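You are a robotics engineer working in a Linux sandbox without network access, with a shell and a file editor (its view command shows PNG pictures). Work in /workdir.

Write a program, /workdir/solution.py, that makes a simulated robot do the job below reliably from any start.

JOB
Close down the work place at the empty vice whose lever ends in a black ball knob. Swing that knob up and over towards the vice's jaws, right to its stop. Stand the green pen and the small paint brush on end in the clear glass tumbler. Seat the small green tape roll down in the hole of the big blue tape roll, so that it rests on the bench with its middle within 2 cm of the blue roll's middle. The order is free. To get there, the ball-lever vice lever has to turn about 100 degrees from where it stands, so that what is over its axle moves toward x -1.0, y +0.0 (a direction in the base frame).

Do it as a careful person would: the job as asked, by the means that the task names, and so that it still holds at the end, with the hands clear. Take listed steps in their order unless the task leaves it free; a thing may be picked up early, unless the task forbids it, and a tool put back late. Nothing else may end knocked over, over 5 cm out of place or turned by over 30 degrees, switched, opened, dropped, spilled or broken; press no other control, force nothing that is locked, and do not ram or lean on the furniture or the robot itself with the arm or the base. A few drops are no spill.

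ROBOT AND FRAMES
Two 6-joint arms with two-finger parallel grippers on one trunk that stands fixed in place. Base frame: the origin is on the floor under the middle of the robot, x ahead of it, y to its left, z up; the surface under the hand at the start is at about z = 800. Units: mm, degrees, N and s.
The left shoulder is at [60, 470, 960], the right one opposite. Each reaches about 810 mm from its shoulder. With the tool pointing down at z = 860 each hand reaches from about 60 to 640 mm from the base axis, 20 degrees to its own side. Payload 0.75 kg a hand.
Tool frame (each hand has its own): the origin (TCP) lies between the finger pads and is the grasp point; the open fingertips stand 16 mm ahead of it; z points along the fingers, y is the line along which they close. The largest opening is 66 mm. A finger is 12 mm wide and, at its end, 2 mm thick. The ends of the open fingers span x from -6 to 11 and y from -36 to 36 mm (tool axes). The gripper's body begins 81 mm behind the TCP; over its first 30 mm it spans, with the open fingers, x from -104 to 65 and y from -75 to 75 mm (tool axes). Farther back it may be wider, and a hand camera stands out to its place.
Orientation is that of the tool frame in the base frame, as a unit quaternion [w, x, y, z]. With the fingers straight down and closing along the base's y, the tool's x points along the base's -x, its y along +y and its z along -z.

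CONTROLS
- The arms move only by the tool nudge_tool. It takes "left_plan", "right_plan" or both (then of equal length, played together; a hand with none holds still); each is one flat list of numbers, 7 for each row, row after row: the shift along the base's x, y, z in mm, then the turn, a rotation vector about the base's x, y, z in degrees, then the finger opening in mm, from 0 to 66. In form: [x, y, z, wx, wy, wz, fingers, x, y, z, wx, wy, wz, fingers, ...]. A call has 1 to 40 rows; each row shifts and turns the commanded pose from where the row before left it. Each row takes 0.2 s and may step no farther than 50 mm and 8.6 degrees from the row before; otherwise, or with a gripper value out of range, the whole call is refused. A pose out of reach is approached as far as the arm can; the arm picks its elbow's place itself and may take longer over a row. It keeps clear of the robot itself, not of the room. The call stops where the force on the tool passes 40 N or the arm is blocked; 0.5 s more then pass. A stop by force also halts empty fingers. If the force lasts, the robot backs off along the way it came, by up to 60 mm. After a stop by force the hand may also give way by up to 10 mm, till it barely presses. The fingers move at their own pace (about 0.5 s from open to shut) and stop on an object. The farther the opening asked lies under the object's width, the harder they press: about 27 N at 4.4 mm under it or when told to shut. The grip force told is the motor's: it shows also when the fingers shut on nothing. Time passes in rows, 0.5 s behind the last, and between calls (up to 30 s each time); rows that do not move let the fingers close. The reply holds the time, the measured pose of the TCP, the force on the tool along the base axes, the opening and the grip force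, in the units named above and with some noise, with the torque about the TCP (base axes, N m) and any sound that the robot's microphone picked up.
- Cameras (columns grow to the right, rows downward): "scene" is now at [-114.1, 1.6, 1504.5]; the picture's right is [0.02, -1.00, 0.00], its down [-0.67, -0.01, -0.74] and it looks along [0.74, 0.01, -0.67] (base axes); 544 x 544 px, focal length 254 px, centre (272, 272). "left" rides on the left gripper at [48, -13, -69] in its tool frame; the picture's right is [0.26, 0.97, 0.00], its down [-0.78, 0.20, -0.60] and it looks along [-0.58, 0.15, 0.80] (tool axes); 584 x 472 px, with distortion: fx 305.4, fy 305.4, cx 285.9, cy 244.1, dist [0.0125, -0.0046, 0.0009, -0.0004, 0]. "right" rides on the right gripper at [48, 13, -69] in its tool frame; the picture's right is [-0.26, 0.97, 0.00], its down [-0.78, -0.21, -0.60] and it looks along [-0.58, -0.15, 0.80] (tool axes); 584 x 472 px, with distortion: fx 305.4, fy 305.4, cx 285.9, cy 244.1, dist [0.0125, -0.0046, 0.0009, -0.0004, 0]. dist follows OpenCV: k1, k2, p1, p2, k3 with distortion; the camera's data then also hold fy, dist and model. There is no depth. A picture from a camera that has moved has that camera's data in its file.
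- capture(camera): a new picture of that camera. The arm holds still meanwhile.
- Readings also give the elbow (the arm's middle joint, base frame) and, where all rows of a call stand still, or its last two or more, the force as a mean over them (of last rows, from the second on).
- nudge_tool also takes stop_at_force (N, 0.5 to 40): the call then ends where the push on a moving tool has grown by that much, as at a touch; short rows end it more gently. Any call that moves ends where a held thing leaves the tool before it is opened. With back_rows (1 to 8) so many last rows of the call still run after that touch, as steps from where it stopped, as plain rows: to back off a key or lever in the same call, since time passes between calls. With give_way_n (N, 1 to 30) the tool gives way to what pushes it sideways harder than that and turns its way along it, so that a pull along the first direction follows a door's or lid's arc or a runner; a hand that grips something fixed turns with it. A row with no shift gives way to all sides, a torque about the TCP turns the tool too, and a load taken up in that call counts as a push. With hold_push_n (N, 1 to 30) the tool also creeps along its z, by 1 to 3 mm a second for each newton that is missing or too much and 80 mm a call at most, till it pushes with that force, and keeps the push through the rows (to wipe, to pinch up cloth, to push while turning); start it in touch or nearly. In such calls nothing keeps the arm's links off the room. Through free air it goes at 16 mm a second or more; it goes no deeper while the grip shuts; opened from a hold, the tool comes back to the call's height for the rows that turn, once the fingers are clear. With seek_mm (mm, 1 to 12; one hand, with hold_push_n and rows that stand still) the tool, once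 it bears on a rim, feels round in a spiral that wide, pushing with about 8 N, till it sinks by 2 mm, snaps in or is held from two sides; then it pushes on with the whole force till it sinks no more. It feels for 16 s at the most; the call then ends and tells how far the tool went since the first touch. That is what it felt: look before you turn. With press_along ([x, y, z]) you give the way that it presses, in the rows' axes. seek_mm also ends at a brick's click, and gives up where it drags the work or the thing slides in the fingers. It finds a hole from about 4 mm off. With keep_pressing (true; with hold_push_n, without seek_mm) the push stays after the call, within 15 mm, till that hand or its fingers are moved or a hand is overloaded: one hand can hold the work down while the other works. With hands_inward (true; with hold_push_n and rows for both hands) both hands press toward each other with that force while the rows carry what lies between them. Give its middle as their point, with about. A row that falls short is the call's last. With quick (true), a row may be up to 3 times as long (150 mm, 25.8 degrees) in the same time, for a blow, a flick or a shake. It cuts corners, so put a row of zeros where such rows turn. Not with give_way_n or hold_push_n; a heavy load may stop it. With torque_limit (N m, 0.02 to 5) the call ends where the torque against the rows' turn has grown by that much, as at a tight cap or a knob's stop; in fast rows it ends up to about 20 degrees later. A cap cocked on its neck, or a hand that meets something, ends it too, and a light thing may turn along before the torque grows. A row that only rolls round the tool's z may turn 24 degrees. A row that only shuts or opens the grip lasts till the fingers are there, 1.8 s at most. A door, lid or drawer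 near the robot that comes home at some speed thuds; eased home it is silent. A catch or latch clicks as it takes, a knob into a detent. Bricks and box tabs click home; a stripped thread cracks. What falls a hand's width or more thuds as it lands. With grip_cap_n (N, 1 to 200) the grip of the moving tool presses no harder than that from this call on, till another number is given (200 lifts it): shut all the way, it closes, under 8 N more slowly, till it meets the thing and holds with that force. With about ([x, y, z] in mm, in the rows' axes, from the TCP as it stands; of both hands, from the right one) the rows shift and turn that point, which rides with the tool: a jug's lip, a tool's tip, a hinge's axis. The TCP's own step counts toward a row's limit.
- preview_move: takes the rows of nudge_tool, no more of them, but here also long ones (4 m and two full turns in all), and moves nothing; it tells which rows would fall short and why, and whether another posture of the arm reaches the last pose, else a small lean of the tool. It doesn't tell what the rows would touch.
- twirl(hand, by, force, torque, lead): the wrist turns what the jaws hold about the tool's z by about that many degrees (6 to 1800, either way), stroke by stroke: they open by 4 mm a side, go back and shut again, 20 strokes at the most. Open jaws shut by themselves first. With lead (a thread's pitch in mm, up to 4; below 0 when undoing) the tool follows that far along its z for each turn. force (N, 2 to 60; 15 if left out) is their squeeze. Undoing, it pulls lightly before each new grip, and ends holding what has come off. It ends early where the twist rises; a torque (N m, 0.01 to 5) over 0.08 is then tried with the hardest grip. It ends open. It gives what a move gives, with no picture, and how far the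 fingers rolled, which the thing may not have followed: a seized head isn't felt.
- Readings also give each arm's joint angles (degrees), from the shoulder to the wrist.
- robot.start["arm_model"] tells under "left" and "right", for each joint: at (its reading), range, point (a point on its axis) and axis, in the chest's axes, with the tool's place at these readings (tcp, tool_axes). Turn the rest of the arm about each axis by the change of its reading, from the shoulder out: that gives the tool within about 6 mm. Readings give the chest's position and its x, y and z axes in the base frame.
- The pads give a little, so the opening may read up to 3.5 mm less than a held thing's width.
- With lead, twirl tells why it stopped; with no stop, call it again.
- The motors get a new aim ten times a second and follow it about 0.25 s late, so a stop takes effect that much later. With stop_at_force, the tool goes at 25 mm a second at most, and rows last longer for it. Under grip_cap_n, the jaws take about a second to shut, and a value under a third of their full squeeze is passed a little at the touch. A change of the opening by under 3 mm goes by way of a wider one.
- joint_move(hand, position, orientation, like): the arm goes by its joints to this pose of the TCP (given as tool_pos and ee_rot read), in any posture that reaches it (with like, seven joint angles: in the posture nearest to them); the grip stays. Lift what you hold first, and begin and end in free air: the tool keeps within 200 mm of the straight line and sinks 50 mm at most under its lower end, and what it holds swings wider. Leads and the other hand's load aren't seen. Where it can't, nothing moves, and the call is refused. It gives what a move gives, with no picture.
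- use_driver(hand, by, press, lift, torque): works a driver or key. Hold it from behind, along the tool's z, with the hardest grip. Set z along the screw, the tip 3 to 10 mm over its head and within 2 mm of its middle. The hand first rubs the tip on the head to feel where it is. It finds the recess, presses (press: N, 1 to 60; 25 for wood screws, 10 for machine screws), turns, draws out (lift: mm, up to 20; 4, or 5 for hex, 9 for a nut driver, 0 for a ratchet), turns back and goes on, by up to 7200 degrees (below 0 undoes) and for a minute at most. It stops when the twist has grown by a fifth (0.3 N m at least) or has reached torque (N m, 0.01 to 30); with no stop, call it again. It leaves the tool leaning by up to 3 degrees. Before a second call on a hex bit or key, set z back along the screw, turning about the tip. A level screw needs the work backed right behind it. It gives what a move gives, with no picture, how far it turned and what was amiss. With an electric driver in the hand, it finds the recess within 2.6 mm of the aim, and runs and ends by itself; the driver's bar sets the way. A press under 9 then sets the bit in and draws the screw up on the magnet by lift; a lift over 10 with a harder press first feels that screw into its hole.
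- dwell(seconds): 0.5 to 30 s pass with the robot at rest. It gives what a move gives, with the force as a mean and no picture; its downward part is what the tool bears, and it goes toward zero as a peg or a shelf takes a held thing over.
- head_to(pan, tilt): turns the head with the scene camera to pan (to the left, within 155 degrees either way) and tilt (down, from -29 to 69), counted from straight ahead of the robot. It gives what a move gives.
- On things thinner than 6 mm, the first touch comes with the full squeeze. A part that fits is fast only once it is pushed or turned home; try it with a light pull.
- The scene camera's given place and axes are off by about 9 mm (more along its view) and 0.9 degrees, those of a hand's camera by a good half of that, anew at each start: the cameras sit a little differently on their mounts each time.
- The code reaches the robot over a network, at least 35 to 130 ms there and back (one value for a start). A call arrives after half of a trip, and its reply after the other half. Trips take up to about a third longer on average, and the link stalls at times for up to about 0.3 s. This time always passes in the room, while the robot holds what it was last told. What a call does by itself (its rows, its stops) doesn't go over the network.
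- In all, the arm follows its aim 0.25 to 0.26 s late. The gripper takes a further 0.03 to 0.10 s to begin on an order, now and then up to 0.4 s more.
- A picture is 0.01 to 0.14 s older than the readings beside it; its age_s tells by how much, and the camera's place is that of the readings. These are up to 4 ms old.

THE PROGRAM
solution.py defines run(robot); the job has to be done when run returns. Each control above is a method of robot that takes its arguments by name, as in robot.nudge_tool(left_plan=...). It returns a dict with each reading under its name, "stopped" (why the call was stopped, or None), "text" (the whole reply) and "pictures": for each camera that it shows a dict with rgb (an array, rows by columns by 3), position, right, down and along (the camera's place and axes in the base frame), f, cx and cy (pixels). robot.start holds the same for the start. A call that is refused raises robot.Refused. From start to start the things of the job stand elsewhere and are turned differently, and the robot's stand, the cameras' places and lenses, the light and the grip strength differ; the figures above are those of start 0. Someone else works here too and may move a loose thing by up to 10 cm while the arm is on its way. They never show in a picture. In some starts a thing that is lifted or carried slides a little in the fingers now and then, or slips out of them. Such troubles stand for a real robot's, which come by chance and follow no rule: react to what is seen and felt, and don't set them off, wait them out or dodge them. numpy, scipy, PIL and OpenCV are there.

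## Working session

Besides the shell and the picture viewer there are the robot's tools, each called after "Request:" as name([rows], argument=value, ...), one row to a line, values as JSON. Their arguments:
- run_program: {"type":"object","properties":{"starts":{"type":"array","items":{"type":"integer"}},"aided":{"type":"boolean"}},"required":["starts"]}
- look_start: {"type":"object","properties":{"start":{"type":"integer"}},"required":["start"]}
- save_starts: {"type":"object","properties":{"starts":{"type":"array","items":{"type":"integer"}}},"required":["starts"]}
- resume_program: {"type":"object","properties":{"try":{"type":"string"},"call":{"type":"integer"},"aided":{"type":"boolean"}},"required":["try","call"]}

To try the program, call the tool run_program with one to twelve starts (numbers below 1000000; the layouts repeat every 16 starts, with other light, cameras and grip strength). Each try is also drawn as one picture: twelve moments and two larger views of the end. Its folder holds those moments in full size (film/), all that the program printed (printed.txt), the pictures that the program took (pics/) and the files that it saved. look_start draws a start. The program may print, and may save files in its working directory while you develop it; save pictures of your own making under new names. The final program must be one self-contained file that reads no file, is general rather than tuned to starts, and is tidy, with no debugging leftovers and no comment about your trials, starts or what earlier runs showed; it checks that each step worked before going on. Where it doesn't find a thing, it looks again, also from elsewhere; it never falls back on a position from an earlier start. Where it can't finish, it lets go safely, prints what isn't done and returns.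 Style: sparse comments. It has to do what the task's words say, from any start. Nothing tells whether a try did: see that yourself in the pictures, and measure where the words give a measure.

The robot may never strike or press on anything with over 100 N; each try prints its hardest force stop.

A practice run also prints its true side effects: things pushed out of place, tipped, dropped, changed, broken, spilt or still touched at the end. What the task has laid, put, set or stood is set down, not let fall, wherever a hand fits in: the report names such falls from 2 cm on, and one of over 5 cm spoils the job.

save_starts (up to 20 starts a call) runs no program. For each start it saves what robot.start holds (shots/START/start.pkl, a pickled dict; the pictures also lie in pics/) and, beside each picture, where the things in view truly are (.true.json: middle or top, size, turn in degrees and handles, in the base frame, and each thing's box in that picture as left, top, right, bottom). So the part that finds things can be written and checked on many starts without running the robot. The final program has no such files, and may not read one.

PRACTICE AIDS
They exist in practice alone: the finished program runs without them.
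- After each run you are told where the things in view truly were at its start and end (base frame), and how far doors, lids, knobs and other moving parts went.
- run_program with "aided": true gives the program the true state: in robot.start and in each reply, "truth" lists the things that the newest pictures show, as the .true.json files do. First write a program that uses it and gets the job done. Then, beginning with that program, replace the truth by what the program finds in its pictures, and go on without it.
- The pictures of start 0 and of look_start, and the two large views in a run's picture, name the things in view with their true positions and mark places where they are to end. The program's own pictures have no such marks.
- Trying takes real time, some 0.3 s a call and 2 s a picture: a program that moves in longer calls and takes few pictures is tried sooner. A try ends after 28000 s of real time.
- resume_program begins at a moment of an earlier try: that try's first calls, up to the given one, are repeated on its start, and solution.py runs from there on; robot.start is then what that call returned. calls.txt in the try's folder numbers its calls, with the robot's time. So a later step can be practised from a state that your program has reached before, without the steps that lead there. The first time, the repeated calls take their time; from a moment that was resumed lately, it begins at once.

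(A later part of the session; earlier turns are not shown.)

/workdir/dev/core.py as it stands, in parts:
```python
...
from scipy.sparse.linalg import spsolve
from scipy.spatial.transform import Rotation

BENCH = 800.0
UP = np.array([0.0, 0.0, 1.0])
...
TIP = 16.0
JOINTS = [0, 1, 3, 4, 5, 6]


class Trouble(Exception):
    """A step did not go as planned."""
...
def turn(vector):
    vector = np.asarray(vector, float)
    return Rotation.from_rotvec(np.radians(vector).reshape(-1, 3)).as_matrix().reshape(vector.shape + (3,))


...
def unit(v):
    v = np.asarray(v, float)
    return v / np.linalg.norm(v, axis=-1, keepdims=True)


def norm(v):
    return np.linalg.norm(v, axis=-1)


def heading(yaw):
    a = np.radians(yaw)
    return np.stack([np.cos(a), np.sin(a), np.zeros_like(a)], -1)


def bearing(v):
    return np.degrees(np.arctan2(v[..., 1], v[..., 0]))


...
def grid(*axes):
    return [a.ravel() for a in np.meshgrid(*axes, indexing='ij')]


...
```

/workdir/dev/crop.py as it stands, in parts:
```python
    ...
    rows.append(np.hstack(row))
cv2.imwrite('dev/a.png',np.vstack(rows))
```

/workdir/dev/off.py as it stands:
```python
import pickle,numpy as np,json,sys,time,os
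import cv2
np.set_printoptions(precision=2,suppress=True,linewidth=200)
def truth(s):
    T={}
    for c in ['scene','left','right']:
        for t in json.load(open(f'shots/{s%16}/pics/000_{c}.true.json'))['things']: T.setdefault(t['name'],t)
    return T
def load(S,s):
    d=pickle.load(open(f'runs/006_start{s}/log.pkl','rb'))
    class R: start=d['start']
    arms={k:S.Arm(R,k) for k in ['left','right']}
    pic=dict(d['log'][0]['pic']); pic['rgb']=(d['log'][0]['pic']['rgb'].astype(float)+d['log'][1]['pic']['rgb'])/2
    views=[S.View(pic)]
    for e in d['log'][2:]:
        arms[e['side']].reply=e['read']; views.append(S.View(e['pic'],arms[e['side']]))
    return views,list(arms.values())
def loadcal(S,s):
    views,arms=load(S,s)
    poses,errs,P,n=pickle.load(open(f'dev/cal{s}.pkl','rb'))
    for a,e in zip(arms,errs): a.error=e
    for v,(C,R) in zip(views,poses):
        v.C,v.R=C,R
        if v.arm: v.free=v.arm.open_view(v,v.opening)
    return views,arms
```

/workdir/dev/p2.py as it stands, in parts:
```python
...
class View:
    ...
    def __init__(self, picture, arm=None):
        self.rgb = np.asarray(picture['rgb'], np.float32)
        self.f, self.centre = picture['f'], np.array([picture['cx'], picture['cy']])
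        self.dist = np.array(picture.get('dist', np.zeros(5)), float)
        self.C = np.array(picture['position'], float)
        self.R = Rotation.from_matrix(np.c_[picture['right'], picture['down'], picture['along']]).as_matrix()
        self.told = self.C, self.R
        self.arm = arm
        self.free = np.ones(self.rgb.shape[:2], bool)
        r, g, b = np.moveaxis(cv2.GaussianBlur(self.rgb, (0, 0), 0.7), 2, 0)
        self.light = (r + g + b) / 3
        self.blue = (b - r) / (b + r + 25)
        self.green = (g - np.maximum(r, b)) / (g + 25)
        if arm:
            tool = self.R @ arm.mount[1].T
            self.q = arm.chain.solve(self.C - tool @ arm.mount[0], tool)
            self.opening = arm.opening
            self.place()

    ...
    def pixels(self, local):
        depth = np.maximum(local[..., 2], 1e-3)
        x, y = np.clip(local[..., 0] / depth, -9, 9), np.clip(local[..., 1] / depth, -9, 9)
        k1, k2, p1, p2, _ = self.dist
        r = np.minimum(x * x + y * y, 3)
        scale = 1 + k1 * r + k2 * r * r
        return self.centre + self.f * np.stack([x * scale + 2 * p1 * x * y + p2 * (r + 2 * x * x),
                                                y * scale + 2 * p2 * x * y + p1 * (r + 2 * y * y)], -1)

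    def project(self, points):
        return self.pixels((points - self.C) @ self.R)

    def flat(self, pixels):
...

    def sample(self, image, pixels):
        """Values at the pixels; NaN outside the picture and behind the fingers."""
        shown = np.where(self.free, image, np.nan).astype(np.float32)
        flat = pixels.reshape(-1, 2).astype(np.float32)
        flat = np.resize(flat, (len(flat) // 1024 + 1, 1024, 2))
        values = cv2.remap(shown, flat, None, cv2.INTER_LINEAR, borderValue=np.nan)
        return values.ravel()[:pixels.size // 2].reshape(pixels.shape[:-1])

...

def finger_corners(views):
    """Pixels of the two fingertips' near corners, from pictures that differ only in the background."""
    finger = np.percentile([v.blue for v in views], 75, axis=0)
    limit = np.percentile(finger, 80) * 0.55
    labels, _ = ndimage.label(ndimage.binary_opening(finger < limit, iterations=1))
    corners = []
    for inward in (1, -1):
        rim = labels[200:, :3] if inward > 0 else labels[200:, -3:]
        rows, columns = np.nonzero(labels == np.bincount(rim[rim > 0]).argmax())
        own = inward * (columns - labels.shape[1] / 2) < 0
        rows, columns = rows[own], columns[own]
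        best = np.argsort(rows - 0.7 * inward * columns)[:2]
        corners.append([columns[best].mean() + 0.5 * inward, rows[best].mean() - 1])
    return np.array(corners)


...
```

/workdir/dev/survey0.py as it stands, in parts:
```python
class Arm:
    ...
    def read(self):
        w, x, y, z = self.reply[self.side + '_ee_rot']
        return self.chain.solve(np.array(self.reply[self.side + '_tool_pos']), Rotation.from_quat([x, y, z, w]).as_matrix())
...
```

```bash
cd /workdir; python3 - <<'E'
import re
s=open('dev/p2.py').read()
old=s[s.index("        r, g, b = np.moveaxis(cv2.GaussianBlur"):s.index("        if arm:\n            tool =")]
new='''        r, g, b = np.moveaxis(cv2.GaussianBlur(self.rgb, (0, 0), 0.6), 2, 0)
        blue = (b - r) / (b + r + 25)
        top = np.percentile(blue, 90)
        self.blue = blue - np.clip(top - 0.37, -0.03, 0.1)
        light = (r + g + b) / 3
        gain = 110 / np.clip(np.median(light[blue > top - 0.1]), 70, 150)
        warm = -self.blue * (b + r + 25) * gain
        self.looks = dict(green=np.clip((g - np.maximum(r, b)) * gain / 30, 0, 1), tan=np.clip(warm / 40 + 0.25, 0, 1),
                          solid=np.minimum(warm / 35, 0), dark=np.clip(1.7 - light * gain / 50, 0, 1),
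                          mat=((self.blue > 0.19) & (g > r + 0.2 * (b - r)) & (g < b)).astype(np.float32))
'''
s=s.replace(old,new)
old=s[s.index("    def sample(self, image, pixels):"):s.index("def finger_corners")]
new='''    def at(self, look, points):
        """How much the points have that look; NaN outside the picture and behind the fingers."""
        return lookup(np.where(self.free, self.looks[look], np.float32('nan')), self.project(points))


def lookup(image, pixels):
    flat = pixels.reshape(-1, 2).astype(np.float32)
    padded = np.zeros((len(flat) // 1024 + 1, 1024, 2), np.float32)
    padded.reshape(-1, 2)[:len(flat)] = flat
    values = cv2.remap(image, padded, None, cv2.INTER_LINEAR, borderValue=np.nan)
    return values.ravel()[:len(flat)].reshape(pixels.shape[:-1])


'''
s=s.replace(old,new)
s=s.replace('''        return self.pixels((points - self.C) @ self.R)
''','''        return self.pixels((points - self.C).astype(np.float32) @ self.R.astype(np.float32))
''')
s=s.replace("        k1, k2, p1, p2, _ = self.dist\n","        k1, k2, p1, p2, _ = self.dist.tolist()\n")
s=s.replace("self.f, self.centre = picture['f'], np.array([picture['cx'], picture['cy']])","self.f, self.centre = float(picture['f']), np.array([picture['cx'], picture['cy']], np.float32)")
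open('dev/p2.py','w').write(s)
E
cat > dev/p2b.py <<'E'


# ---------------------------------------------------------------- finding things

def ring(look, on, off, other=None, count=20):
    return [(look, *[r * heading(a) for r in (on, off, other or off)]) for a in np.arange(count) * 360 / count]


def flanks(look, outline, gap):
    return [(look, [u, side * max(w - gap, 0), 0], *[[u, side * (w + gap), 0]] * 2) for u, w in outline for side in (-1, 1)]


def across(look, on, off, sides):
    return [(look, [on, w, 0], *[[off, w, 0]] * 2) for w in sides]


class Shape:
    """A template: at each cell, one point has a look that its two neighbours lack."""

    def __init__(self, name, height, enough, cells, core=None):
        self.name, self.z, self.enough, self.core = name, BENCH + height, enough, core
        self.cells = {look: np.array([c[1:] for c in cells if c[0] == look], float) for look in sorted({c[0] for c in cells})}
        self.size = len(cells)

    def evidence(self, view, p, R):
        """Summed contrast and number of cells in sight, for a batch of poses."""
        total = seen = 0
        for look, cells in self.cells.items():
            points = p[:, None] + cells.reshape(-1, 3) @ np.swapaxes(R, -1, -2)
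            on, a, b = np.moveaxis(view.at(look, points).reshape(len(p), -1, 3), 2, 0)
            contrast = np.clip(on - np.maximum(a, b), -0.3, 1)
            total, seen = total + np.nansum(contrast, 1), seen + np.isfinite(contrast).sum(1)
        return total, seen

    def score(self, views, p, R):
        total, seen = 0, 0.2 * self.size
        for v in views:
            found, counted = self.evidence(v, p, v.R if self is BALL else R)
            weight = np.minimum(300 / norm(v.C - p), 1.5) ** 2
            total, seen = total + weight * found, seen + weight * counted
        return total / seen


GREEN_ROLL = Shape('green roll', 19, 0.5, ring('green', 22.3, 18.3) + ring('green', 28, 12, count=10))
BLUE_ROLL = Shape('blue roll', 25, 0.5, ring('tan', 39.3, 43, 53, 30) + ring('solid', 39.3, 47, 10, 10))
TUMBLER = Shape('tumbler', 92, 0.2, ring('solid', 38, 34.5, 41.5, 48))
PEN = Shape('pen', 4, 0.5, flanks('green', [(u, 4) for u in range(-56, 57, 16)], 2)
            + across('green', 60, 65, (-1, 1)) + across('green', -60, -65, (-1, 1)), 'green')
BRUSH = Shape('brush', 8, 0.5, flanks('tan', [(-42, 10), (-30, 11.3), (-17, 10), (0, 7.5), (15, 10), (30, 15.7)], 2)
              + flanks('solid', [(48, 17), (72, 17.5), (95, 18)], 2) + across('tan', -49.5, -54.5, (-1, 1))
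              + across('tan', 35, 39.5, (-8, 8)) + across('dark', 67, 61, (-8, 8)) + across('solid', 99.5, 104.5, (-8, 8)), 'tan')
BALL = Shape('ball knob', 178, 0.35, ring('dark', 10.5, 16.5, 21, 12))


class Sighting:
    def __init__(self, shape, p, yaw, score):
        self.shape, self.p, self.yaw, self.score = shape, p, yaw, score


class Mosaic:
    """The pictures blended on a level plane."""
    STEP = 1.5

    def __init__(self, views, looks, z, low, high):
        self.low = np.array(low, float)
        x, y = np.meshgrid(*[np.arange(a, b, self.STEP) for a, b in zip(low, high)])
        self.points = np.stack([x, y, np.full_like(x, z)], -1)
        sums, weights = {look: 0 for look in looks}, 1e-6
        for v in views:
            pixels, weight = v.project(self.points), (300 / norm(self.points - v.C)) ** 3
            weight = weight * (lookup(v.free.astype(np.float32), pixels) > 0.99)
            weights = weights + weight
            for look in looks:
                sums[look] = sums[look] + weight * np.nan_to_num(lookup(v.looks[look], pixels))
        self.looks = {look: np.where(weights > 1e-5, sums[look] / weights, np.nan).astype(np.float32) for look in looks}

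    def at(self, look, points):
        return lookup(self.looks[look], (points[..., :2] - self.low) / self.STEP)


def climb(score, middle, spread, rounds=9, count=160):
    """Cross-entropy search for the best parameters near middle."""
    draws = np.random.default_rng(0)
    middle, cover = np.array(middle, float), np.diag(np.square(spread, dtype=float))
    for _ in range(rounds):
        tries = draws.multivariate_normal(middle, cover, count)
        best = tries[np.argsort(-score(tries))[:count // 8]]
        cover = 0.7 * (best - middle).T @ (best - middle) / len(best) + 0.15 * cover
        middle = best.mean(0)
    return middle, score(middle[None])[0]


def refine(shape, views, p, yaw, rise=4.0):
    views = [v for v in views if shape.evidence(v, p[None], turn(yaw * UP))[1][0] > 0.25 * shape.size]
    if not views:
        return Sighting(shape, p, yaw, 0)
    best, score = climb(lambda t: shape.score(views, t[:, :3], turn(t[:, 3:] * UP)), np.r_[p, yaw],
                        [2.5, 2.5, rise, 3 if shape.core else 1e-3])
    return Sighting(shape, best[:3], best[3], score)


def search(shape, views, low, high, rise=4.0):
    """The best match of a shape between two corners of the bench."""
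    if shape is BALL:
        x, y = grid(*[np.arange(a, b, 5.0) for a, b in zip(low, high)])
        places, yaws = np.c_[x, y, np.full_like(x, shape.z)], [0]
        scores = shape.score(views, places, None)[None]
    else:
        plan = Mosaic(views, shape.cells, shape.z, np.array(low) - 60, np.array(high) + 60)
        places, yaws = plan.points[40:-40, 40:-40].reshape(-1, 3), [0]
        if shape.core:
            places, yaws = places[plan.at(shape.core, places) > 0.3][::2], np.arange(0, 360, 4)
        if not len(places):
            return None
        parts = np.array_split(places, len(places) // 20000 + 1)
        scores = np.array([np.concatenate([shape.evidence(plan, part, turn(yaw * UP))[0] for part in parts]) for yaw in yaws])
    best, found = scores.max(0), []
    for _ in range(4):
        k = best.argmax()
        found.append(refine(shape, views, places[k], yaws[scores[:, k].argmax()], rise))
        best[norm(places - places[k]) < 25] = -np.inf
    return sorted(found, key=lambda s: -s.score)
E
cat > dev/t2.py <<'E'
from off import *
import core as S
NAMES={'insulating tape':S.GREEN_ROLL,'masking tape':S.BLUE_ROLL,'tumbler':S.TUMBLER,'green pen':S.PEN,'paint brush':S.BRUSH,'ball-lever vice lever':S.BALL}
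for s in map(int,sys.argv[1:]):
    views,arms=loadcal(S,s); T=truth(s); line=[]; t0=time.time(); res={}
    for n,sh in NAMES.items():
        lo,hi=((500,-400),(850,400)) if sh is S.BALL else ((200,-680),(560,680))
        f=S.search(sh,views,lo,hi); b=f[0]; res[n]=b.p,b.yaw
        if n in T:
            t=T[n]; c=np.array(t['handles'][0] if sh is S.BALL else np.r_[t['centre'][:2],sh.z])
            p=b.p+(25*S.heading(b.yaw) if sh is S.BRUSH else 0)
            line.append('%.2f/%.2f(%3.0f %3.0f %4.1f)'%(b.score,f[1].score,*(p-c)))
        else: line.append('%.2f/%.2f(    ?   %4.1f)'%(b.score,f[1].score,b.p[2]-sh.z))
    print('%2d'%s,' '.join(line),'%.0fs'%(time.time()-t0),flush=True)
    pickle.dump(res,open(f'dev/det{s}.pkl','wb'))
E
cat dev/p1.py dev/p2.py dev/p2b.py dev/p3.py > dev/core.py; export OMP_NUM_THREADS=1 OPENBLAS_NUM_THREADS=1; python3 dev/t2.py 1 2 3 4 5 6 > /tmp/a.txt 2>&1 & python3 dev/t2.py 7 8 9 10 11 12 > /tmp/b.txt 2>&1; wait; cat /tmp/a.txt /tmp/b.txt
```

```text
 1 0.88/0.17(  1   5 -0.5) 0.73/0.18(  3   4 -1.0) 0.57/-0.01(  7   5  0.8) 0.92/0.65( 11  11  0.6) 0.78/0.33(  8   5  0.3) 0.28/0.26(-169 271 -1.0) 19s
 2 0.93/0.18(  5   1 -0.2) 0.70/0.14(    ?   -1.3) 0.40/0.03(  8   0  0.5) 0.91/0.58(  8  -5  0.1) 0.82/0.35(  9   1 -2.6) 0.29/0.27(-158 339 -0.3) 16s
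 3 0.85/0.20( -5   4 -2.0) 0.78/0.21( -3   4 -0.4) 0.56/0.08(  2   3  0.3) 0.88/0.59( -2   2 -1.1) 0.81/0.36(  3   2 -0.1) 0.31/0.29(-173 -488  5.3) 16s
 4 0.82/0.17( -3  -1 -2.8) 0.69/0.19( -3  -0 -2.1) 0.56/-0.01( -2  -0 -0.9) 0.93/0.66( -6  -4  0.9) 0.82/0.82( -2   2  1.3) 0.33/0.28(-202 -475 17.7) 14s
 5 0.85/0.18(  2  -0 -2.8) 0.70/0.15(    ?   -5.1) 0.52/0.13(  0  -0 -0.8) 0.89/0.63( -2   4 -0.5) 0.80/0.48( -1  -3 -2.3) 0.28/0.28(-117 285  4.2) 13s
 6 0.88/0.18( -0   3  1.6) 0.82/0.18(  0   3  0.8) 0.44/0.04(  2   4  0.2) 0.89/0.64( -0   8  1.0) 0.79/0.36(  3   5 -0.5) 0.27/0.26(-181 264 10.0) 15s
 7 0.89/0.17(  1  -1 -2.1) 0.79/0.18(  1  -1 -0.9) 0.54/0.04(  1  -1 -1.3) 0.87/0.57( -4   0 -0.7) 0.79/0.38( -0  -2  0.3) 0.31/0.27(-114 281  2.3) 18s
 8 0.87/0.16(  6  -0 -3.0) 0.70/0.15(    ?   -5.0) 0.44/0.01(  3  -2 -2.7) 0.93/0.67(  1   2 -4.3) 0.84/0.31(  0  -3 -6.6) 0.34/0.28(-209 -479 22.7) 16s
 9 0.89/0.16( -1  -2  1.5) 0.72/0.18( -2  -3  0.9) 0.59/0.02( -3  -2  0.7) 0.86/0.76( -8  -3  1.1) 0.82/0.73( -4  -0 -0.4) 0.32/0.24(-184 -616  7.9) 16s
10 0.85/0.15(  1  -1  0.6) 0.69/0.14(    ?   -1.9) 0.54/0.03( -6  -5 -0.1) 0.88/0.58( -1 -10 -1.9) 0.80/0.70( -5  -5 -5.0) 0.29/0.25(-126 270  3.8) 14s
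11 0.92/0.28(  1   2  0.6) 0.71/0.12(    ?   -1.6) 0.46/0.01(  2   4 -1.6) 0.73/0.57( -2   4 -3.4) 0.78/0.32(  5   3 -5.9) 0.28/0.27(-165 341 -1.5) 14s
12 0.93/0.19(  2  -3  0.9) 0.71/0.15(    ?   -0.3) 0.42/-0.01( -4  -4  1.4) 0.91/0.55(-13  -8  3.7) 0.80/0.73( -9  -1  1.2) 0.25/0.25(-163 332  1.1) 13s
```

```bash
cd /workdir; cat > dev/crop2.py <<'E'
from off import *
import core as S
rows=[]
for s in [1,2,5,9,8,12]:
    views,arms=loadcal(S,s); T=truth(s); row=[]
    c=np.array(T['ball-lever vice lever']['handles'][0])
    for i,v in enumerate(views):
        u=v.project(c); h,w=v.free.shape
        if (c-v.C)@v.R[:,2]>0 and 0<u[0]<w and 0<u[1]<h and v.free[int(u[1]),int(u[0])]:
            r=int(v.f*45/((c-v.C)@v.R[:,2]))
            im=cv2.getRectSubPix(v.rgb[...,::-1].copy(),(2*r,2*r),tuple(map(float,u))); im=cv2.resize(im,(130,130))
            cv2.putText(im,str(i),(2,14),0,0.5,(0,255,255),1); row.append(im)
    row+=[np.zeros((130,130,3))]*12
    rows.append(np.hstack(row[:10]))
    print(s,S.refine(S.BALL,views,c,0).score,S.refine(S.BALL,views,c,0).p-c)
cv2.imwrite('dev/a.png',np.vstack(rows).astype(np.uint8))
E
python3 dev/crop2.py
```

```text
1 0.04951597397770752 [-9.31  3.42  5.27]
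2 0.03944297769207968 [  3.02 -13.41 -15.81]
5 0.0417472425118836 [  0.98 -16.18 -14.99]
9 0.0016075016795586371 [  5.92 -12.76 -13.09]
8 0.05924569550739422 [-12.17   1.8   -4.97]
12 0.029411875148867606 [ 1.04 10.12 -1.35]
```

View /workdir/dev/a.png

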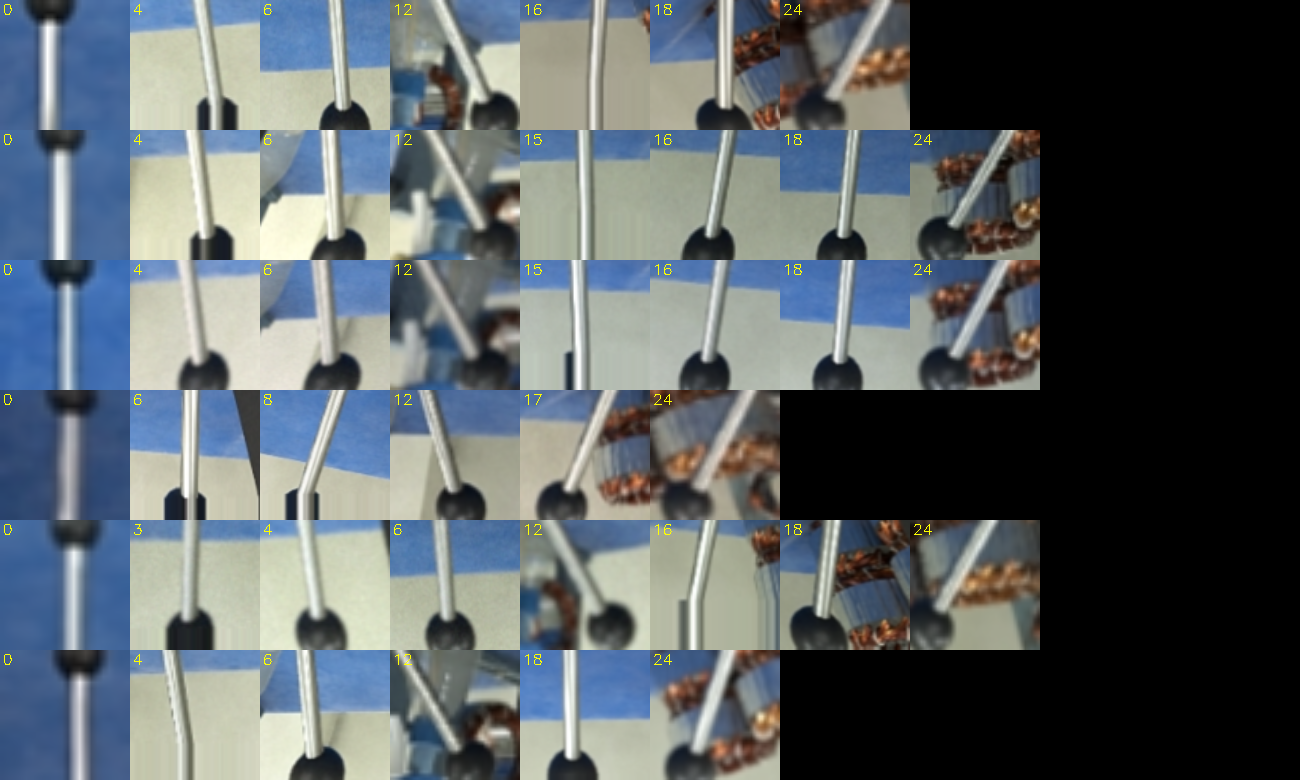

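```bash
cd /workdir; cat > dev/ball.py <<'E'
from off import *
import core as S
for s in range(1,13):
    views,arms=loadcal(S,s); T=truth(s)
    piv=np.array(T['ball-lever vice lever']['pivot']); c=piv+[171,0,121]
    out=[]
    for r in (12,13.5,15,16.5):
        S.BALL=S.Shape('b',210,0.3,S.ring('dark',r-2,r+2,r+5,16))
        b,sc=S.climb(lambda t:S.BALL.score(views,t,None),c,[8,8,8]); out.append((sc,r,b))
    sc,r,b=max(out,key=lambda o:o[0]); d=b-piv
    print(s,np.array([o[0] for o in out]),r,d,'R %.1f ang %.1f'%(np.hypot(d[0],d[2]),np.degrees(np.arctan2(d[2],d[0]))))
views,arms=loadcal(S,3); piv=np.array(truth(3)['ball-lever vice lever']['pivot'])
x,z=np.meshgrid(np.arange(200,800,0.6),np.arange(1050,790,-0.6)); P=np.stack([x,np.full_like(x,piv[1]),z],-1); rows=[]
for i in (7,19):
    v=views[i]; im=np.stack([S.lookup(v.rgb[...,k].copy(),v.project(P)) for k in (2,1,0)],-1); im=np.nan_to_num(im).astype(np.uint8).copy()
    cv2.circle(im,(int((piv[0]-200)/0.6),int((1050-piv[2])/0.6)),4,(0,0,255),1); rows.append(im)
cv2.imwrite('dev/a.png',rows[0])
E
python3 dev/ball.py
```

```text
1 [0.34 0.32 0.34 0.39] 16.5 [165.39  10.81 110.95] R 199.2 ang 33.9
2 [0.34 0.3  0.35 0.42] 16.5 [165.97   3.57 111.41] R 199.9 ang 33.9
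3 [0.35 0.34 0.36 0.37] 16.5 [162.42  10.01 106.88] R 194.4 ang 33.3
4 [0.32 0.32 0.37 0.4 ] 16.5 [155.77   0.89 113.83] R 192.9 ang 36.2
5 [0.34 0.31 0.34 0.41] 16.5 [161.13  -0.55 110.84] R 195.6 ang 34.5
6 [0.31 0.31 0.35 0.34] 15 [162.9    5.06 110.12] R 196.6 ang 34.1
7 [0.36 0.33 0.34 0.4 ] 16.5 [163.59  -2.09 109.7 ] R 197.0 ang 33.8
8 [0.31 0.34 0.32 0.33] 13.5 [175.6   -6.96 100.32] R 202.2 ang 29.7
9 [0.3  0.31 0.3  0.34] 16.5 [155.25  -4.23 117.13] R 194.5 ang 37.0
10 [0.33 0.33 0.36 0.42] 16.5 [157.1   -7.72 112.43] R 193.2 ang 35.6
11 [0.34 0.31 0.37 0.42] 16.5 [162.49   4.83 108.78] R 195.5 ang 33.8
12 [0.35 0.32 0.35 0.35] 16.5 [155.29  -9.   113.79] R 192.5 ang 36.2
```

```bash
cd /workdir; python3 - <<'E'
s=open('dev/p2b.py').read()
s=s.replace('''        total = seen = 0
        for look, cells''','''        total = seen = 0
        if self is BALL:
            along = unit(p - view.C)
            right = unit(np.cross(view.R[:, 1], along))
            R = np.stack([right, np.cross(along, right), along], -1)
        for look, cells''')
s=s.replace("self.evidence(v, p, v.R if self is BALL else R)","self.evidence(v, p, R)")
s=s.replace("BALL = Shape('ball knob', 178, 0.35, ring('dark', 10.5, 16.5, 21, 12))","BALL = Shape('ball knob', 201, 0.35, ring('dark', 11.5, 17, 21, 12))")
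s=s.replace("np.clip(1.7 - light * gain / 50, 0, 1)","np.clip(2 - light * gain / 50, 0, 1)")
open('dev/p2b.py','w').write(s)
E
cat dev/p1.py dev/p2.py dev/p2b.py dev/p3.py > dev/core.py
cat > dev/ball.py <<'E'
from off import *
import core as S
B=S.BALL
for s in map(int,sys.argv[1:]):
    views,arms=loadcal(S,s); T=truth(s); D=pickle.load(open(f'dev/det{s}.pkl','rb'))
    piv=np.array(T['ball-lever vice lever']['pivot']); c=piv+[161,0,112]
    S.BALL=B
    f=S.search(B,views,(600,-400),(860,400),8); b=f[0].p
    out=[]
    for r in (12,13,14,15,16):
        S.BALL=S.Shape('b',210,0.3,S.ring('dark',r-1,r+1,r+1,16))
        out.append(S.climb(lambda t:S.BALL.score(views,t,None),b,[3,3,3],rounds=6)[1])
    sc=[]
    for n,sh in (('tumbler',S.TUMBLER),('masking tape',S.BLUE_ROLL),('insulating tape',S.GREEN_ROLL),('green pen',S.PEN),('paint brush',S.BRUSH)):
        p=D[n][0]; g=S.search(sh,views[:1],p[:2]-120,p[:2]+120,0.01)
        sc.append('%.2f/%.2f(%.0f)'%(g[0].score,g[1].score,S.norm((g[0].p-p)[:2])) if g else 'none')
    print(s,'%.2f/%.2f'%(f[0].score,f[1].score),b-c,np.array(out),*sc)
E
export OMP_NUM_THREADS=1 OPENBLAS_NUM_THREADS=1; python3 dev/ball.py 1 2 3 4 5 6 > /tmp/a.txt 2>&1 & python3 dev/ball.py 7 8 9 10 11 12 > /tmp/b.txt 2>&1; wait; cat /tmp/a.txt /tmp/b.txt
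```

```text
1 0.42/0.27 [ 3.05 10.57  1.26] [0.06 0.21 0.2  0.23 0.35] 0.04/-0.00(2) 0.16/0.03(5) 0.29/0.06(2) 0.24/0.16(1) 0.25/0.10(2)
2 0.40/0.30 [ 9.83  3.23 -2.75] [0.21 0.22 0.22 0.25 0.34] 0.04/-0.00(4) 0.17/0.02(4) 0.35/0.08(1) 0.21/0.16(1) 0.21/0.20(6)
3 0.41/0.29 [-1.15  8.95 -5.52] [0.23 0.23 0.21 0.23 0.33] 0.02/0.00(5) 0.10/0.03(5) 0.21/0.07(5) 0.06/0.06(3) 0.20/0.10(2)
4 0.45/0.41 [-4.5   0.72 -0.54] [0.24 0.18 0.21 0.25 0.31] 0.04/-0.00(5) 0.08/0.03(9) 0.24/0.08(3) 0.12/0.12(0) 0.21/0.21(5)
5 0.41/0.21 [ 1.39 -0.79 -0.73] [0.21 0.21 0.22 0.25 0.33] 0.04/0.00(3) 0.09/0.03(5) 0.22/0.07(4) 0.10/0.08(5) 0.18/0.09(2)
6 0.46/0.25 [1.84 5.62 0.47] [0.2  0.2  0.21 0.25 0.29] 0.03/-0.00(4) 0.11/0.03(6) 0.28/0.07(2) 0.13/0.10(3) 0.24/0.24(3)
7 0.46/0.27 [ 1.85 -1.34 -1.57] [0.22 0.23 0.2  0.24 0.34] 0.00/-0.00(4) 0.13/0.03(4) 0.29/0.07(2) 0.26/0.19(3) 0.25/0.25(3)
8 0.40/0.26 [ 5.09 -6.42 -6.66] [0.2  0.22 0.21 0.25 0.26] -0.00/-0.00(48) 0.09/0.03(7) 0.26/0.07(4) 0.16/0.12(4) 0.20/0.17(8)
9 0.38/0.28 [-4.85 -4.23  1.83] [0.22 0.2  0.21 0.22 0.26] 0.00/-0.00(72) 0.10/0.03(3) 0.26/0.06(2) 0.13/0.10(6) 0.21/0.21(2)
10 0.44/0.33 [-0.56 -7.35 -1.57] [0.22 0.22 0.23 0.26 0.31] 0.02/0.00(7) 0.06/0.02(1) 0.20/0.08(2) 0.05/0.05(16) 0.13/0.12(9)
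11 0.47/0.25 [ 2.64  5.   -2.55] [0.26 0.26 0.27 0.34 0.39] 0.02/0.00(5) 0.13/0.03(6) 0.29/0.07(1) 0.23/0.23(5) 0.21/0.20(7)
12 0.47/0.26 [-2.99 -9.44  2.12] [0.23 0.23 0.23 0.27 0.3 ] 0.02/-0.00(1) 0.12/0.03(3) 0.31/0.07(0) 0.16/0.11(3) 0.23/0.11(2)
```

```bash
cd /workdir; cat > dev/ball.py <<'E'
from off import *
import core as S
for s in map(int,sys.argv[1:]):
    views,arms=loadcal(S,s); T=truth(s); D=pickle.load(open(f'dev/det{s}.pkl','rb'))
    piv=np.array(T['ball-lever vice lever']['pivot']); c=piv+[161,0,112]
    out=[]
    for r in (15,16,17,18,19):
        S.BALL=S.Shape('b',210,0.3,S.ring('dark',r-1,r+1,r+1,16))
        out.append(S.climb(lambda t:S.BALL.score(views,t,None),c,[6,6,6],rounds=10)[1])
    S.BALL=S.Shape('b',201,0.3,S.ring('dark',13.5,19.5,23,12))
    f=S.search(S.BALL,views,(620,-400),(860,400),8); b=f[0].p
    print(s,'%.2f/%.2f'%(f[0].score,max([g.score for g in f if S.norm(g.p-b)>20]+[0])),b-c,np.array(out))
E
export OMP_NUM_THREADS=1 OPENBLAS_NUM_THREADS=1; python3 dev/ball.py 1 2 3 4 5 6 > /tmp/a.txt 2>&1 & python3 dev/ball.py 7 8 9 10 11 12 > /tmp/b.txt 2>&1; wait; cat /tmp/a.txt /tmp/b.txt
```

```text
1 0.52/0.28 [ 3.2  10.52  2.84] [0.23 0.35 0.35 0.25 0.19]
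2 0.47/0.26 [5.09 3.18 1.53] [0.25 0.34 0.34 0.23 0.19]
3 0.45/0.30 [-1.43  9.82 -0.04] [0.23 0.33 0.33 0.23 0.18]
4 0.53/0.19 [-3.13 -0.23  3.45] [0.26 0.31 0.32 0.25 0.22]
5 0.48/0.26 [-0.66 -0.53  0.96] [0.25 0.33 0.29 0.2  0.16]
6 0.48/0.19 [0.83 4.43 3.25] [0.25 0.29 0.26 0.2  0.17]
7 0.54/0.25 [ 3.47 -2.24  0.36] [0.24 0.34 0.37 0.29 0.24]
8 0.42/0.28 [ 6.16 -7.35 -2.42] [0.25 0.26 0.21 0.18 0.15]
9 0.41/0.19 [-4.79 -4.14  3.52] [0.22 0.26 0.26 0.22 0.19]
10 0.52/0.27 [-4.51 -7.74  3.37] [0.26 0.31 0.36 0.23 0.18]
11 0.51/0.28 [0.75 4.15 0.  ] [0.34 0.39 0.35 0.27 0.23]
12 0.49/0.30 [-4.81 -9.97  3.48] [0.27 0.3  0.29 0.22 0.2 ]
```

```bash
cd /workdir
grep -n "tau\|def " dev/fr2.py | head -20; python3 - <<'E'
import pickle
d=pickle.load(open('/workdir/shots/0/start.pkl','rb')); print(d['arm_model']['left']['range'], d['arm_model']['left']['axis'])
E
```

```text
4:def load(ch,q):
6:    tau=np.zeros(6)
8:        tau[:n]+=np.einsum('ij,ij->i',ax[:n],np.cross((c-pt[:n])/1000,[0,0,-9.8*m]))
9:    return tau
19:    u,dq,tau=D[:,1+j],D[:,7+j],D[:,13+j]; ok=abs(dq)>2
20:    A=np.c_[np.ones(len(u)),tau,np.sign(dq),np.sign(dq)*abs(tau)][ok]
23:    print(j,x,'tau',tau.min().round(2),tau.max().round(2),'res',res.std().round(3),'band/start sd',np.std(per).round(3),'sag/start sd',np.std(per2).round(3))
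[[-175.0, 175.0], [-104.0, 70.0], [0.0, 0.0], [2.0, 178.0], [-175.0, 175.0], [-105.0, 126.0], [-175.0, 175.0]] [[0.0, 0.0, -1.0], [0.7645, 0.6446, 0.0], [0.0, 0.0, 0.0], [0.7645, 0.6446, 0.0], [-0.607, 0.72, -0.3364], [0.7647, 0.6444, -0.0006], [0.0071, -0.0075, 0.9999]]
```

```bash
cd /workdir; sed -n 4,9p dev/fr2.py; cat > dev/p2b.py <<'E'


# ---------------------------------------------------------------- finding things

def ring(look, on, off, other=None, count=20):
    return [(look, *[r * heading(a) for r in (on, off, other or off)]) for a in np.arange(count) * 360 / count]


def flanks(look, outline):
    return [(look, [u, side * (w - 2), 0], *[[u, side * (w + 2), 0]] * 2) for u, w in outline for side in (-1, 1)]


def across(look, on, off, sides):
    return [(look, [on, w, 0], *[[off, w, 0]] * 2) for w in sides]


class Shape:
    """A template, in whose cells one point has a look that two others lack, and a rough solid."""

    def __init__(self, name, height, enough, cells, wall=None, bones=(), core=None, holds=(), width=0):
        self.name, self.z, self.enough, self.size = name, BENCH + height, enough, len(cells)
        self.cells = {look: np.array([c[1:] for c in cells if c[0] == look], float) for look in sorted({c[0] for c in cells})}
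        self.points = np.array([c[1] for c in cells], float)
        self.wall, self.core, self.holds, self.width = wall, core, holds, width
        self.spheres = np.array([[u, w, 0, r] for a, b, w, r in bones for u in np.linspace(a, b, int((b - a) / 12) + 2)])

    def facing(self, view, p, R):
        """Round things show the same outline from all sides."""
        along = unit(p - view.C)
        axis = np.broadcast_to(R[..., 0], along.shape) if self is PEN else unit(np.cross(view.R[:, 1], along))
        side = unit(np.cross(along, axis))
        return np.stack([axis, side, np.cross(axis, side)], -1)

    def evidence(self, view, p, R):
        """Summed contrast and number of cells in sight, for a batch of poses."""
        if self in (PEN, BALL) and isinstance(view, View):
            R = self.facing(view, p, R)
        total = seen = 0
        for look, cells in self.cells.items():
            points = p[:, None] + cells.reshape(-1, 3) @ np.swapaxes(R, -1, -2)
            on, a, b = np.moveaxis(view.at(look, points).reshape(len(p), -1, 3), 2, 0)
            contrast = np.clip(on - np.maximum(a, b), -0.3, 1)
            total, seen = total + np.nansum(contrast, 1), seen + np.isfinite(contrast).sum(1)
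        return total, seen

    def score(self, views, p, R):
        total, seen = 0, 0.2 * self.size
        for v in views:
            found, counted = self.evidence(v, p, R)
            weight = np.minimum(300 / norm(v.C - p), 1.5) ** 2
            total, seen = total + weight * found, seen + weight * counted
        return total / seen


# Long things lie along their own x; holds are (where the lower end is, where to grip).
GREEN_ROLL = Shape('green roll', 19, 0.5, ring('green', 22.3, 18.3) + ring('green', 28, 12, count=10), wall=(23.8, 7.2), width=14.4)
BLUE_ROLL = Shape('blue roll', 25, 0.4, ring('tan', 39.3, 43, 53, 30) + ring('solid', 39.3, 47, 10, 10), wall=(47, 9))
TUMBLER = Shape('tumbler', 92, 0.2, ring('solid', 38, 34.5, 41.5, 48), wall=(38, 1.5))
PEN = Shape('pen', 4, 0.45, flanks('green', [(u, 4) for u in range(-55, 56, 10)])
            + across('green', 60.5, 65, (-2, 0, 2)) + across('green', -60.5, -65, (-2, 0, 2))
            + [('solid', [u, 0, 0], [u, 4, 0], [u, -4, 0]) for u in (67, 70)],
            bones=[(-59, 69, 0, 4.5)], core='green', holds=[(73, -50), (-63, 52)], width=8)
BRUSH = Shape('brush', 7, 0.45, flanks('tan', [(-42, 10), (-30, 11.3), (-17, 10), (-8, 8.5), (0, 7.5), (15, 10), (22, 13), (30, 15.7)])
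              + flanks('solid', [(48, 17), (72, 17.5), (95, 18)]) + across('tan', -49.5, -54.5, (-1, 1))
              + across('tan', 35, 39.5, (-8, 8)) + across('dark', 67, 61, (-8, 8)) + across('solid', 99.5, 104.5, (-8, 8)),
              bones=[(-43, 20, 0, 9), (32, 96, -11, 7), (32, 96, 0, 7), (32, 96, 11, 7)], core='tan', holds=[(102, -27)], width=22)
BALL = Shape('ball knob', 203, 0.33, ring('dark', 14, 19, 23, 16), bones=[(0, 0, 0, 17)], width=33)


class Thing:
    def __init__(self, shape, p, R=np.eye(3), score=1.0):
        self.shape, self.p, self.R, self.score = shape, p, R, score

    @property
    def sure(self):
        return self.score >= self.shape.enough

    def spheres(self):
        return np.c_[self.p + self.shape.spheres[:, :3] @ self.R.T, self.shape.spheres[:, 3]]

    def distance(self, points):
        if self.shape.wall:
            (radius, half), d = self.shape.wall, points - self.p
            return np.hypot(np.maximum(np.abs(norm(d[..., :2]) - radius) - half, 0), np.maximum(d[..., 2], 0))
        spheres = self.spheres()
        distance, nearest = KDTree(spheres[:, :3]).query(points, distance_upper_bound=90)
        return np.minimum(distance, 90) - np.r_[spheres[:, 3], 0][nearest]


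class Mosaic:
    """The pictures blended on a level plane."""
    STEP = 1.5

    def __init__(self, views, looks, z, low, high):
        self.low = np.array(low, float)
        x, y = np.meshgrid(*[np.arange(a, b, self.STEP) for a, b in zip(low, high)])
        self.points = np.stack([x, y, np.full_like(x, z)], -1)
        sums, weights = {look: 0 for look in looks}, 1e-6
        for v in views:
            pixels, weight = v.project(self.points), (300 / norm(self.points - v.C)) ** 3
            weight = weight * (lookup(v.free.astype(np.float32), pixels) > 0.99)
            weights = weights + weight
            for look in looks:
                sums[look] = sums[look] + weight * np.nan_to_num(lookup(v.looks[look], pixels))
        self.looks = {look: np.where(weights > 1e-5, sums[look] / weights, np.nan).astype(np.float32) for look in looks}

    def at(self, look, points):
        return lookup(self.looks[look], (points[..., :2] - self.low) / self.STEP)


def climb(score, middle, spread, rounds=10, count=160):
    """Cross-entropy search for the best parameters near middle."""
    draws = np.random.default_rng(0)
    middle, cover = np.array(middle, float), np.diag(np.square(spread, dtype=float))
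    for _ in range(rounds):
        tries = draws.multivariate_normal(middle, cover, count)
        best = tries[np.argsort(-score(tries))[:count // 8]]
        cover = 0.7 * (best - middle).T @ (best - middle) / len(best) + 0.15 * cover
        middle = best.mean(0)
    return middle, score(middle[None])[0]


def refine(thing, views, spread=(2.5, 2.5, 4)):
    shape = thing.shape
    views = [v for v in views if shape.evidence(v, thing.p[None], thing.R)[1][0] > 0.2 * shape.size]
    if not views:
        return Thing(shape, thing.p, thing.R, 0)
    best, score = climb(lambda t: shape.score(views, t[:, :3], turn(t[:, 3:] * UP) @ thing.R), np.r_[thing.p, 0],
                        [*spread, spread[0] if shape.core else 1e-3])
    R = turn(best[3] * UP) @ thing.R
    if shape is PEN and shape.score(views, best[None, :3], R * [-1, -1, 1])[0] > score:
        R = R * [-1, -1, 1]
    return Thing(shape, best[:3], R, score)


def search(shape, views, low, high, z=None):
    """The best match of a shape, as it lies or stands on the bench, between two corners."""
    z, yaws = z or shape.z, [0]
    if shape is BALL:
        x, y = grid(*[np.arange(a, b, 5.0) for a, b in zip(low, high)])
        places = np.c_[x, y, np.full_like(x, z)]
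        scores = shape.score(views, places, np.eye(3))[None]
    else:
        plan = Mosaic(views, shape.cells, z, np.array(low) - 60, np.array(high) + 60)
        places = plan.points[40:-40, 40:-40].reshape(-1, 3)
        if shape.core:
            likely = np.argsort(-np.nan_to_num(plan.at(shape.core, places)))[:len(places) // 25]
            places, yaws = places[np.sort(likely)[::2]], np.arange(0, 360, 4)
        parts = np.array_split(places, len(places) // 20000 + 1)
        scores = np.array([np.concatenate([shape.evidence(plan, part, turn(yaw * UP))[0] for part in parts]) for yaw in yaws])
    best, found = scores.max(0), []
    for _ in range(4):
        k = best.argmax()
        found.append(refine(Thing(shape, places[k], turn(yaws[scores[:, k].argmax()] * UP)), views))
        best[norm(places - places[k]) < 25] = -np.inf
    return max(found, key=lambda thing: thing.score)


def standing(shape, t, tumbler, hold):
    """Poses from rows of: the foot (from the middle of the tumbler's floor), where the rim is crossed, and the roll."""
    foot = tumbler.p + t[:, :3] - DEPTH * UP
    down = unit(foot - tumbler.p - t[:, 3:5] @ np.eye(2, 3))
    side = unit(np.cross(heading(t[:, 5]), down))
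    R = np.stack([down, side, np.cross(down, side)], -1) * [np.sign(hold[0]), np.sign(hold[0]), 1]
    return foot - abs(hold[0]) * down, R


def search_tumbler(shape, views, tumbler):
    """The best match of a long thing standing in the tumbler."""
    draws, found = np.random.default_rng(0), []
    for hold in shape.holds:
        def score(t):
            outside = np.maximum(norm(t[:, :2]) - 31, 0) + np.maximum(norm(t[:, 3:5]) - 35, 0) + np.maximum(np.abs(t[:, 2] - 5) - 12, 0)
            return shape.score(views, *standing(shape, t, tumbler, hold)) - 0.03 * outside

        lean = draws.uniform(0, 360, 6000)
        tries = np.c_[draws.uniform(-28, 28, (6000, 2)), np.zeros(6000), draws.uniform(22, 34, (6000, 1)) * heading(lean)[:, :2],
                      lean + draws.normal(0, 15, 6000)]
        for start in tries[np.argsort(-score(tries))[:4]]:
            best, value = climb(score, start, [4, 4, 4, 3, 3, 15], rounds=14)
            p, R = standing(shape, best[None], tumbler, hold)
            found.append(Thing(shape, p[0], R[0], value))
    return max(found, key=lambda thing: thing.score)


# ---------------------------------------------------------------- obstacles

def lever_line(angle):
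    a = np.radians(angle)
    return np.stack([np.cos(a), np.zeros_like(a), np.sin(a)], -1)


class Room:
    """The things of the job, and the heights of all else: what hides the blue mat from every side."""
    STEP, LOW, SIZE = 6.0, np.array([90.0, -840.0, BENCH]), (140, 281, 70)

    def __init__(self, views, things):
        self.things, self.axle = things, None
        x, y, z = [self.LOW[k] + self.STEP * np.arange(n) for k, n in enumerate(self.SIZE)]
        points = np.stack(np.meshgrid(x, y, z[2:42:2], indexing='ij'), -1)
        votes = sum(np.nan_to_num(v.at('mat', points)) * (1 if v.arm else 1.5) for v in views)
        clear = votes > np.minimum(1.4, 0.5 * votes.max(2, keepdims=True) + 0.2)
        height = np.where(clear.any(2), clear.argmax(2), 20) * 12.0
        height[:np.argmax((height == 0).mean(1) > 0.4) + 2] = 0
        for thing in things.values():
            if thing.shape is not BALL:
                ground = points[:, :, 0] * [1, 1, 0] + thing.p * UP
                inside = norm(ground - thing.p) < thing.shape.wall[0] if thing.shape.wall else False
                height[(thing.distance(ground) < 16) | inside] = 0
        self.height = ndimage.grey_closing(ndimage.grey_opening(height, size=2), size=7)
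        solid = (self.height[..., None] > 0) & (z - BENCH <= self.height[..., None] + 12)
        self.field = ndimage.distance_transform_edt(~solid) * self.STEP

    def distance(self, points, skip=()):
        index = np.moveaxis((points - self.LOW) / self.STEP, -1, 0)
        gap = ndimage.map_coordinates(self.field, index, order=1, mode='nearest')
        for shape, thing in self.things.items():
            if shape not in skip:
                gap = np.minimum(gap, thing.distance(points))
        if self.axle is not None and BALL not in skip:
            gap = np.minimum(gap, rod_distance(points, self.axle, self.things[BALL].p))
        return gap


def rod_distance(points, a, b):
    share = np.clip(((points - a) * (b - a)).sum(-1) / ((b - a) ** 2).sum(-1), 0, 1)
    return norm(points - a - share[..., None] * (b - a)) - 6
E
python3 - <<'E'
s=open('/workdir/dev/p1.py').read()
s=s.replace("from scipy.spatial.transform","from scipy.spatial import KDTree\nfrom scipy.spatial.transform")
s=s.replace("JOINTS = [0, 1, 3, 4, 5, 6]\n","JOINTS = [0, 1, 3, 4, 5, 6]\nDEPTH = 85.0  # of the tumbler, from its rim to its floor\nLEVER, LEVER_OPEN, LEVER_SWING = 197.0, 35.3, 100.0  # axle to knob; its angle over the bench\n")
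open('/workdir/dev/p1.py','w').write(s)
s=open('/workdir/dev/p2.py').read()
s=s.replace("mat=((self.blue > 0.19) & (g > r + 0.2 * (b - r)) & (g < b)).astype(np.float32))","mat=cv2.erode(((self.blue > 0.18) & (g > r + 0.2 * (b - r)) & (g < b)).astype(np.float32), None))")
open('/workdir/dev/p2.py','w').write(s)
E
cat > dev/t3.py <<'E'
from off import *
import core as S
rows=[]
for s in map(int,sys.argv[1:]):
    views,arms=loadcal(S,s); t0=time.time()
    things={sh:S.search(sh,views,*(((620,-400),(860,400)) if sh is S.BALL else ((200,-680),(560,680)))) for sh in (S.GREEN_ROLL,S.BLUE_ROLL,S.TUMBLER,S.PEN,S.BRUSH,S.BALL)}
    t1=time.time(); room=S.Room(views,things); print(s,np.array([t.score for t in things.values()]),'%.0f %.0f'%(t1-t0,time.time()-t1),'pen yaw',S.bearing(things[S.PEN].R[:,0]).round(),truth(s)['green pen']['yaw'])
    pickle.dump({t.shape.name:(t.p,t.R) for t in things.values()},open(f'dev/det{s}.pkl','wb'))
    im=cv2.applyColorMap(np.clip(room.height,0,255).astype(np.uint8),cv2.COLORMAP_JET)
    for t in things.values():
        c=((t.p-room.LOW)/6).astype(int); cv2.circle(im,(int(c[1]),int(c[0])),2,(255,255,255),-1)
    cv2.imwrite(f'dev/h{s}.png',cv2.resize(im[::-1,::-1],None,fx=2,fy=2,interpolation=0))
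E
cat dev/p1.py dev/p2.py dev/p2b.py dev/p3.py > dev/core.py
export OMP_NUM_THREADS=1 OPENBLAS_NUM_THREADS=1; python3 dev/t3.py 1 2 3 4 5 6 > /tmp/a.txt 2>&1 & python3 dev/t3.py 7 8 9 10 11 12 > /tmp/b.txt 2>&1; wait; cat /tmp/a.txt /tmp/b.txt
python3 -c "
import cv2,numpy as np
cv2.imwrite('dev/a.png',np.vstack([np.hstack([cv2.imread(f'dev/h{s}.png') for s in r]) for r in ((1,2,3),(5,8,9))]))"
```

```text
def load(ch,q):
    p,R,ax,pt=ch.frames(q)
    tau=np.zeros(6)
    for c,m,n in [(pt[2],0.8,2),(pt[4],0.6,3),(p-R[:,2]*110,0.75,6)]:
        tau[:n]+=np.einsum('ij,ij->i',ax[:n],np.cross((c-pt[:n])/1000,[0,0,-9.8*m]))
    return tau
1 [0.88 0.73 0.57 0.95 0.78 0.5 ] 15 1 pen yaw -136.0 -136.0
2 [0.93 0.7  0.42 0.92 0.83 0.47] 14 1 pen yaw 103.0 102.0
3 [0.85 0.78 0.56 0.88 0.82 0.46] 13 1 pen yaw 30.0 29.0
4 [0.82 0.69 0.57 0.93 0.83 0.51] 14 1 pen yaw 45.0 45.0
5 [0.85 0.7  0.52 0.89 0.82 0.46] 15 1 pen yaw -72.0 -71.0
6 [0.88 0.83 0.44 0.93 0.8  0.45] 15 1 pen yaw -69.0 -69.0
7 [0.89 0.79 0.54 0.85 0.8  0.53] 14 1 pen yaw -15.0 -15.0
8 [0.87 0.7  0.42 0.94 0.85 0.4 ] 13 1 pen yaw -93.0 -92.0
9 [0.89 0.72 0.59 0.91 0.84 0.39] 15 2 pen yaw 11.0 11.0
10 [0.85 0.69 0.54 0.89 0.81 0.48] 14 1 pen yaw 133.0 133.0
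11 [0.92 0.71 0.47 0.82 0.79 0.47] 14 1 pen yaw -4.0 -4.0
12 [0.93 0.71 0.42 0.92 0.82 0.46] 15 1 pen yaw 60.0 61.0
```

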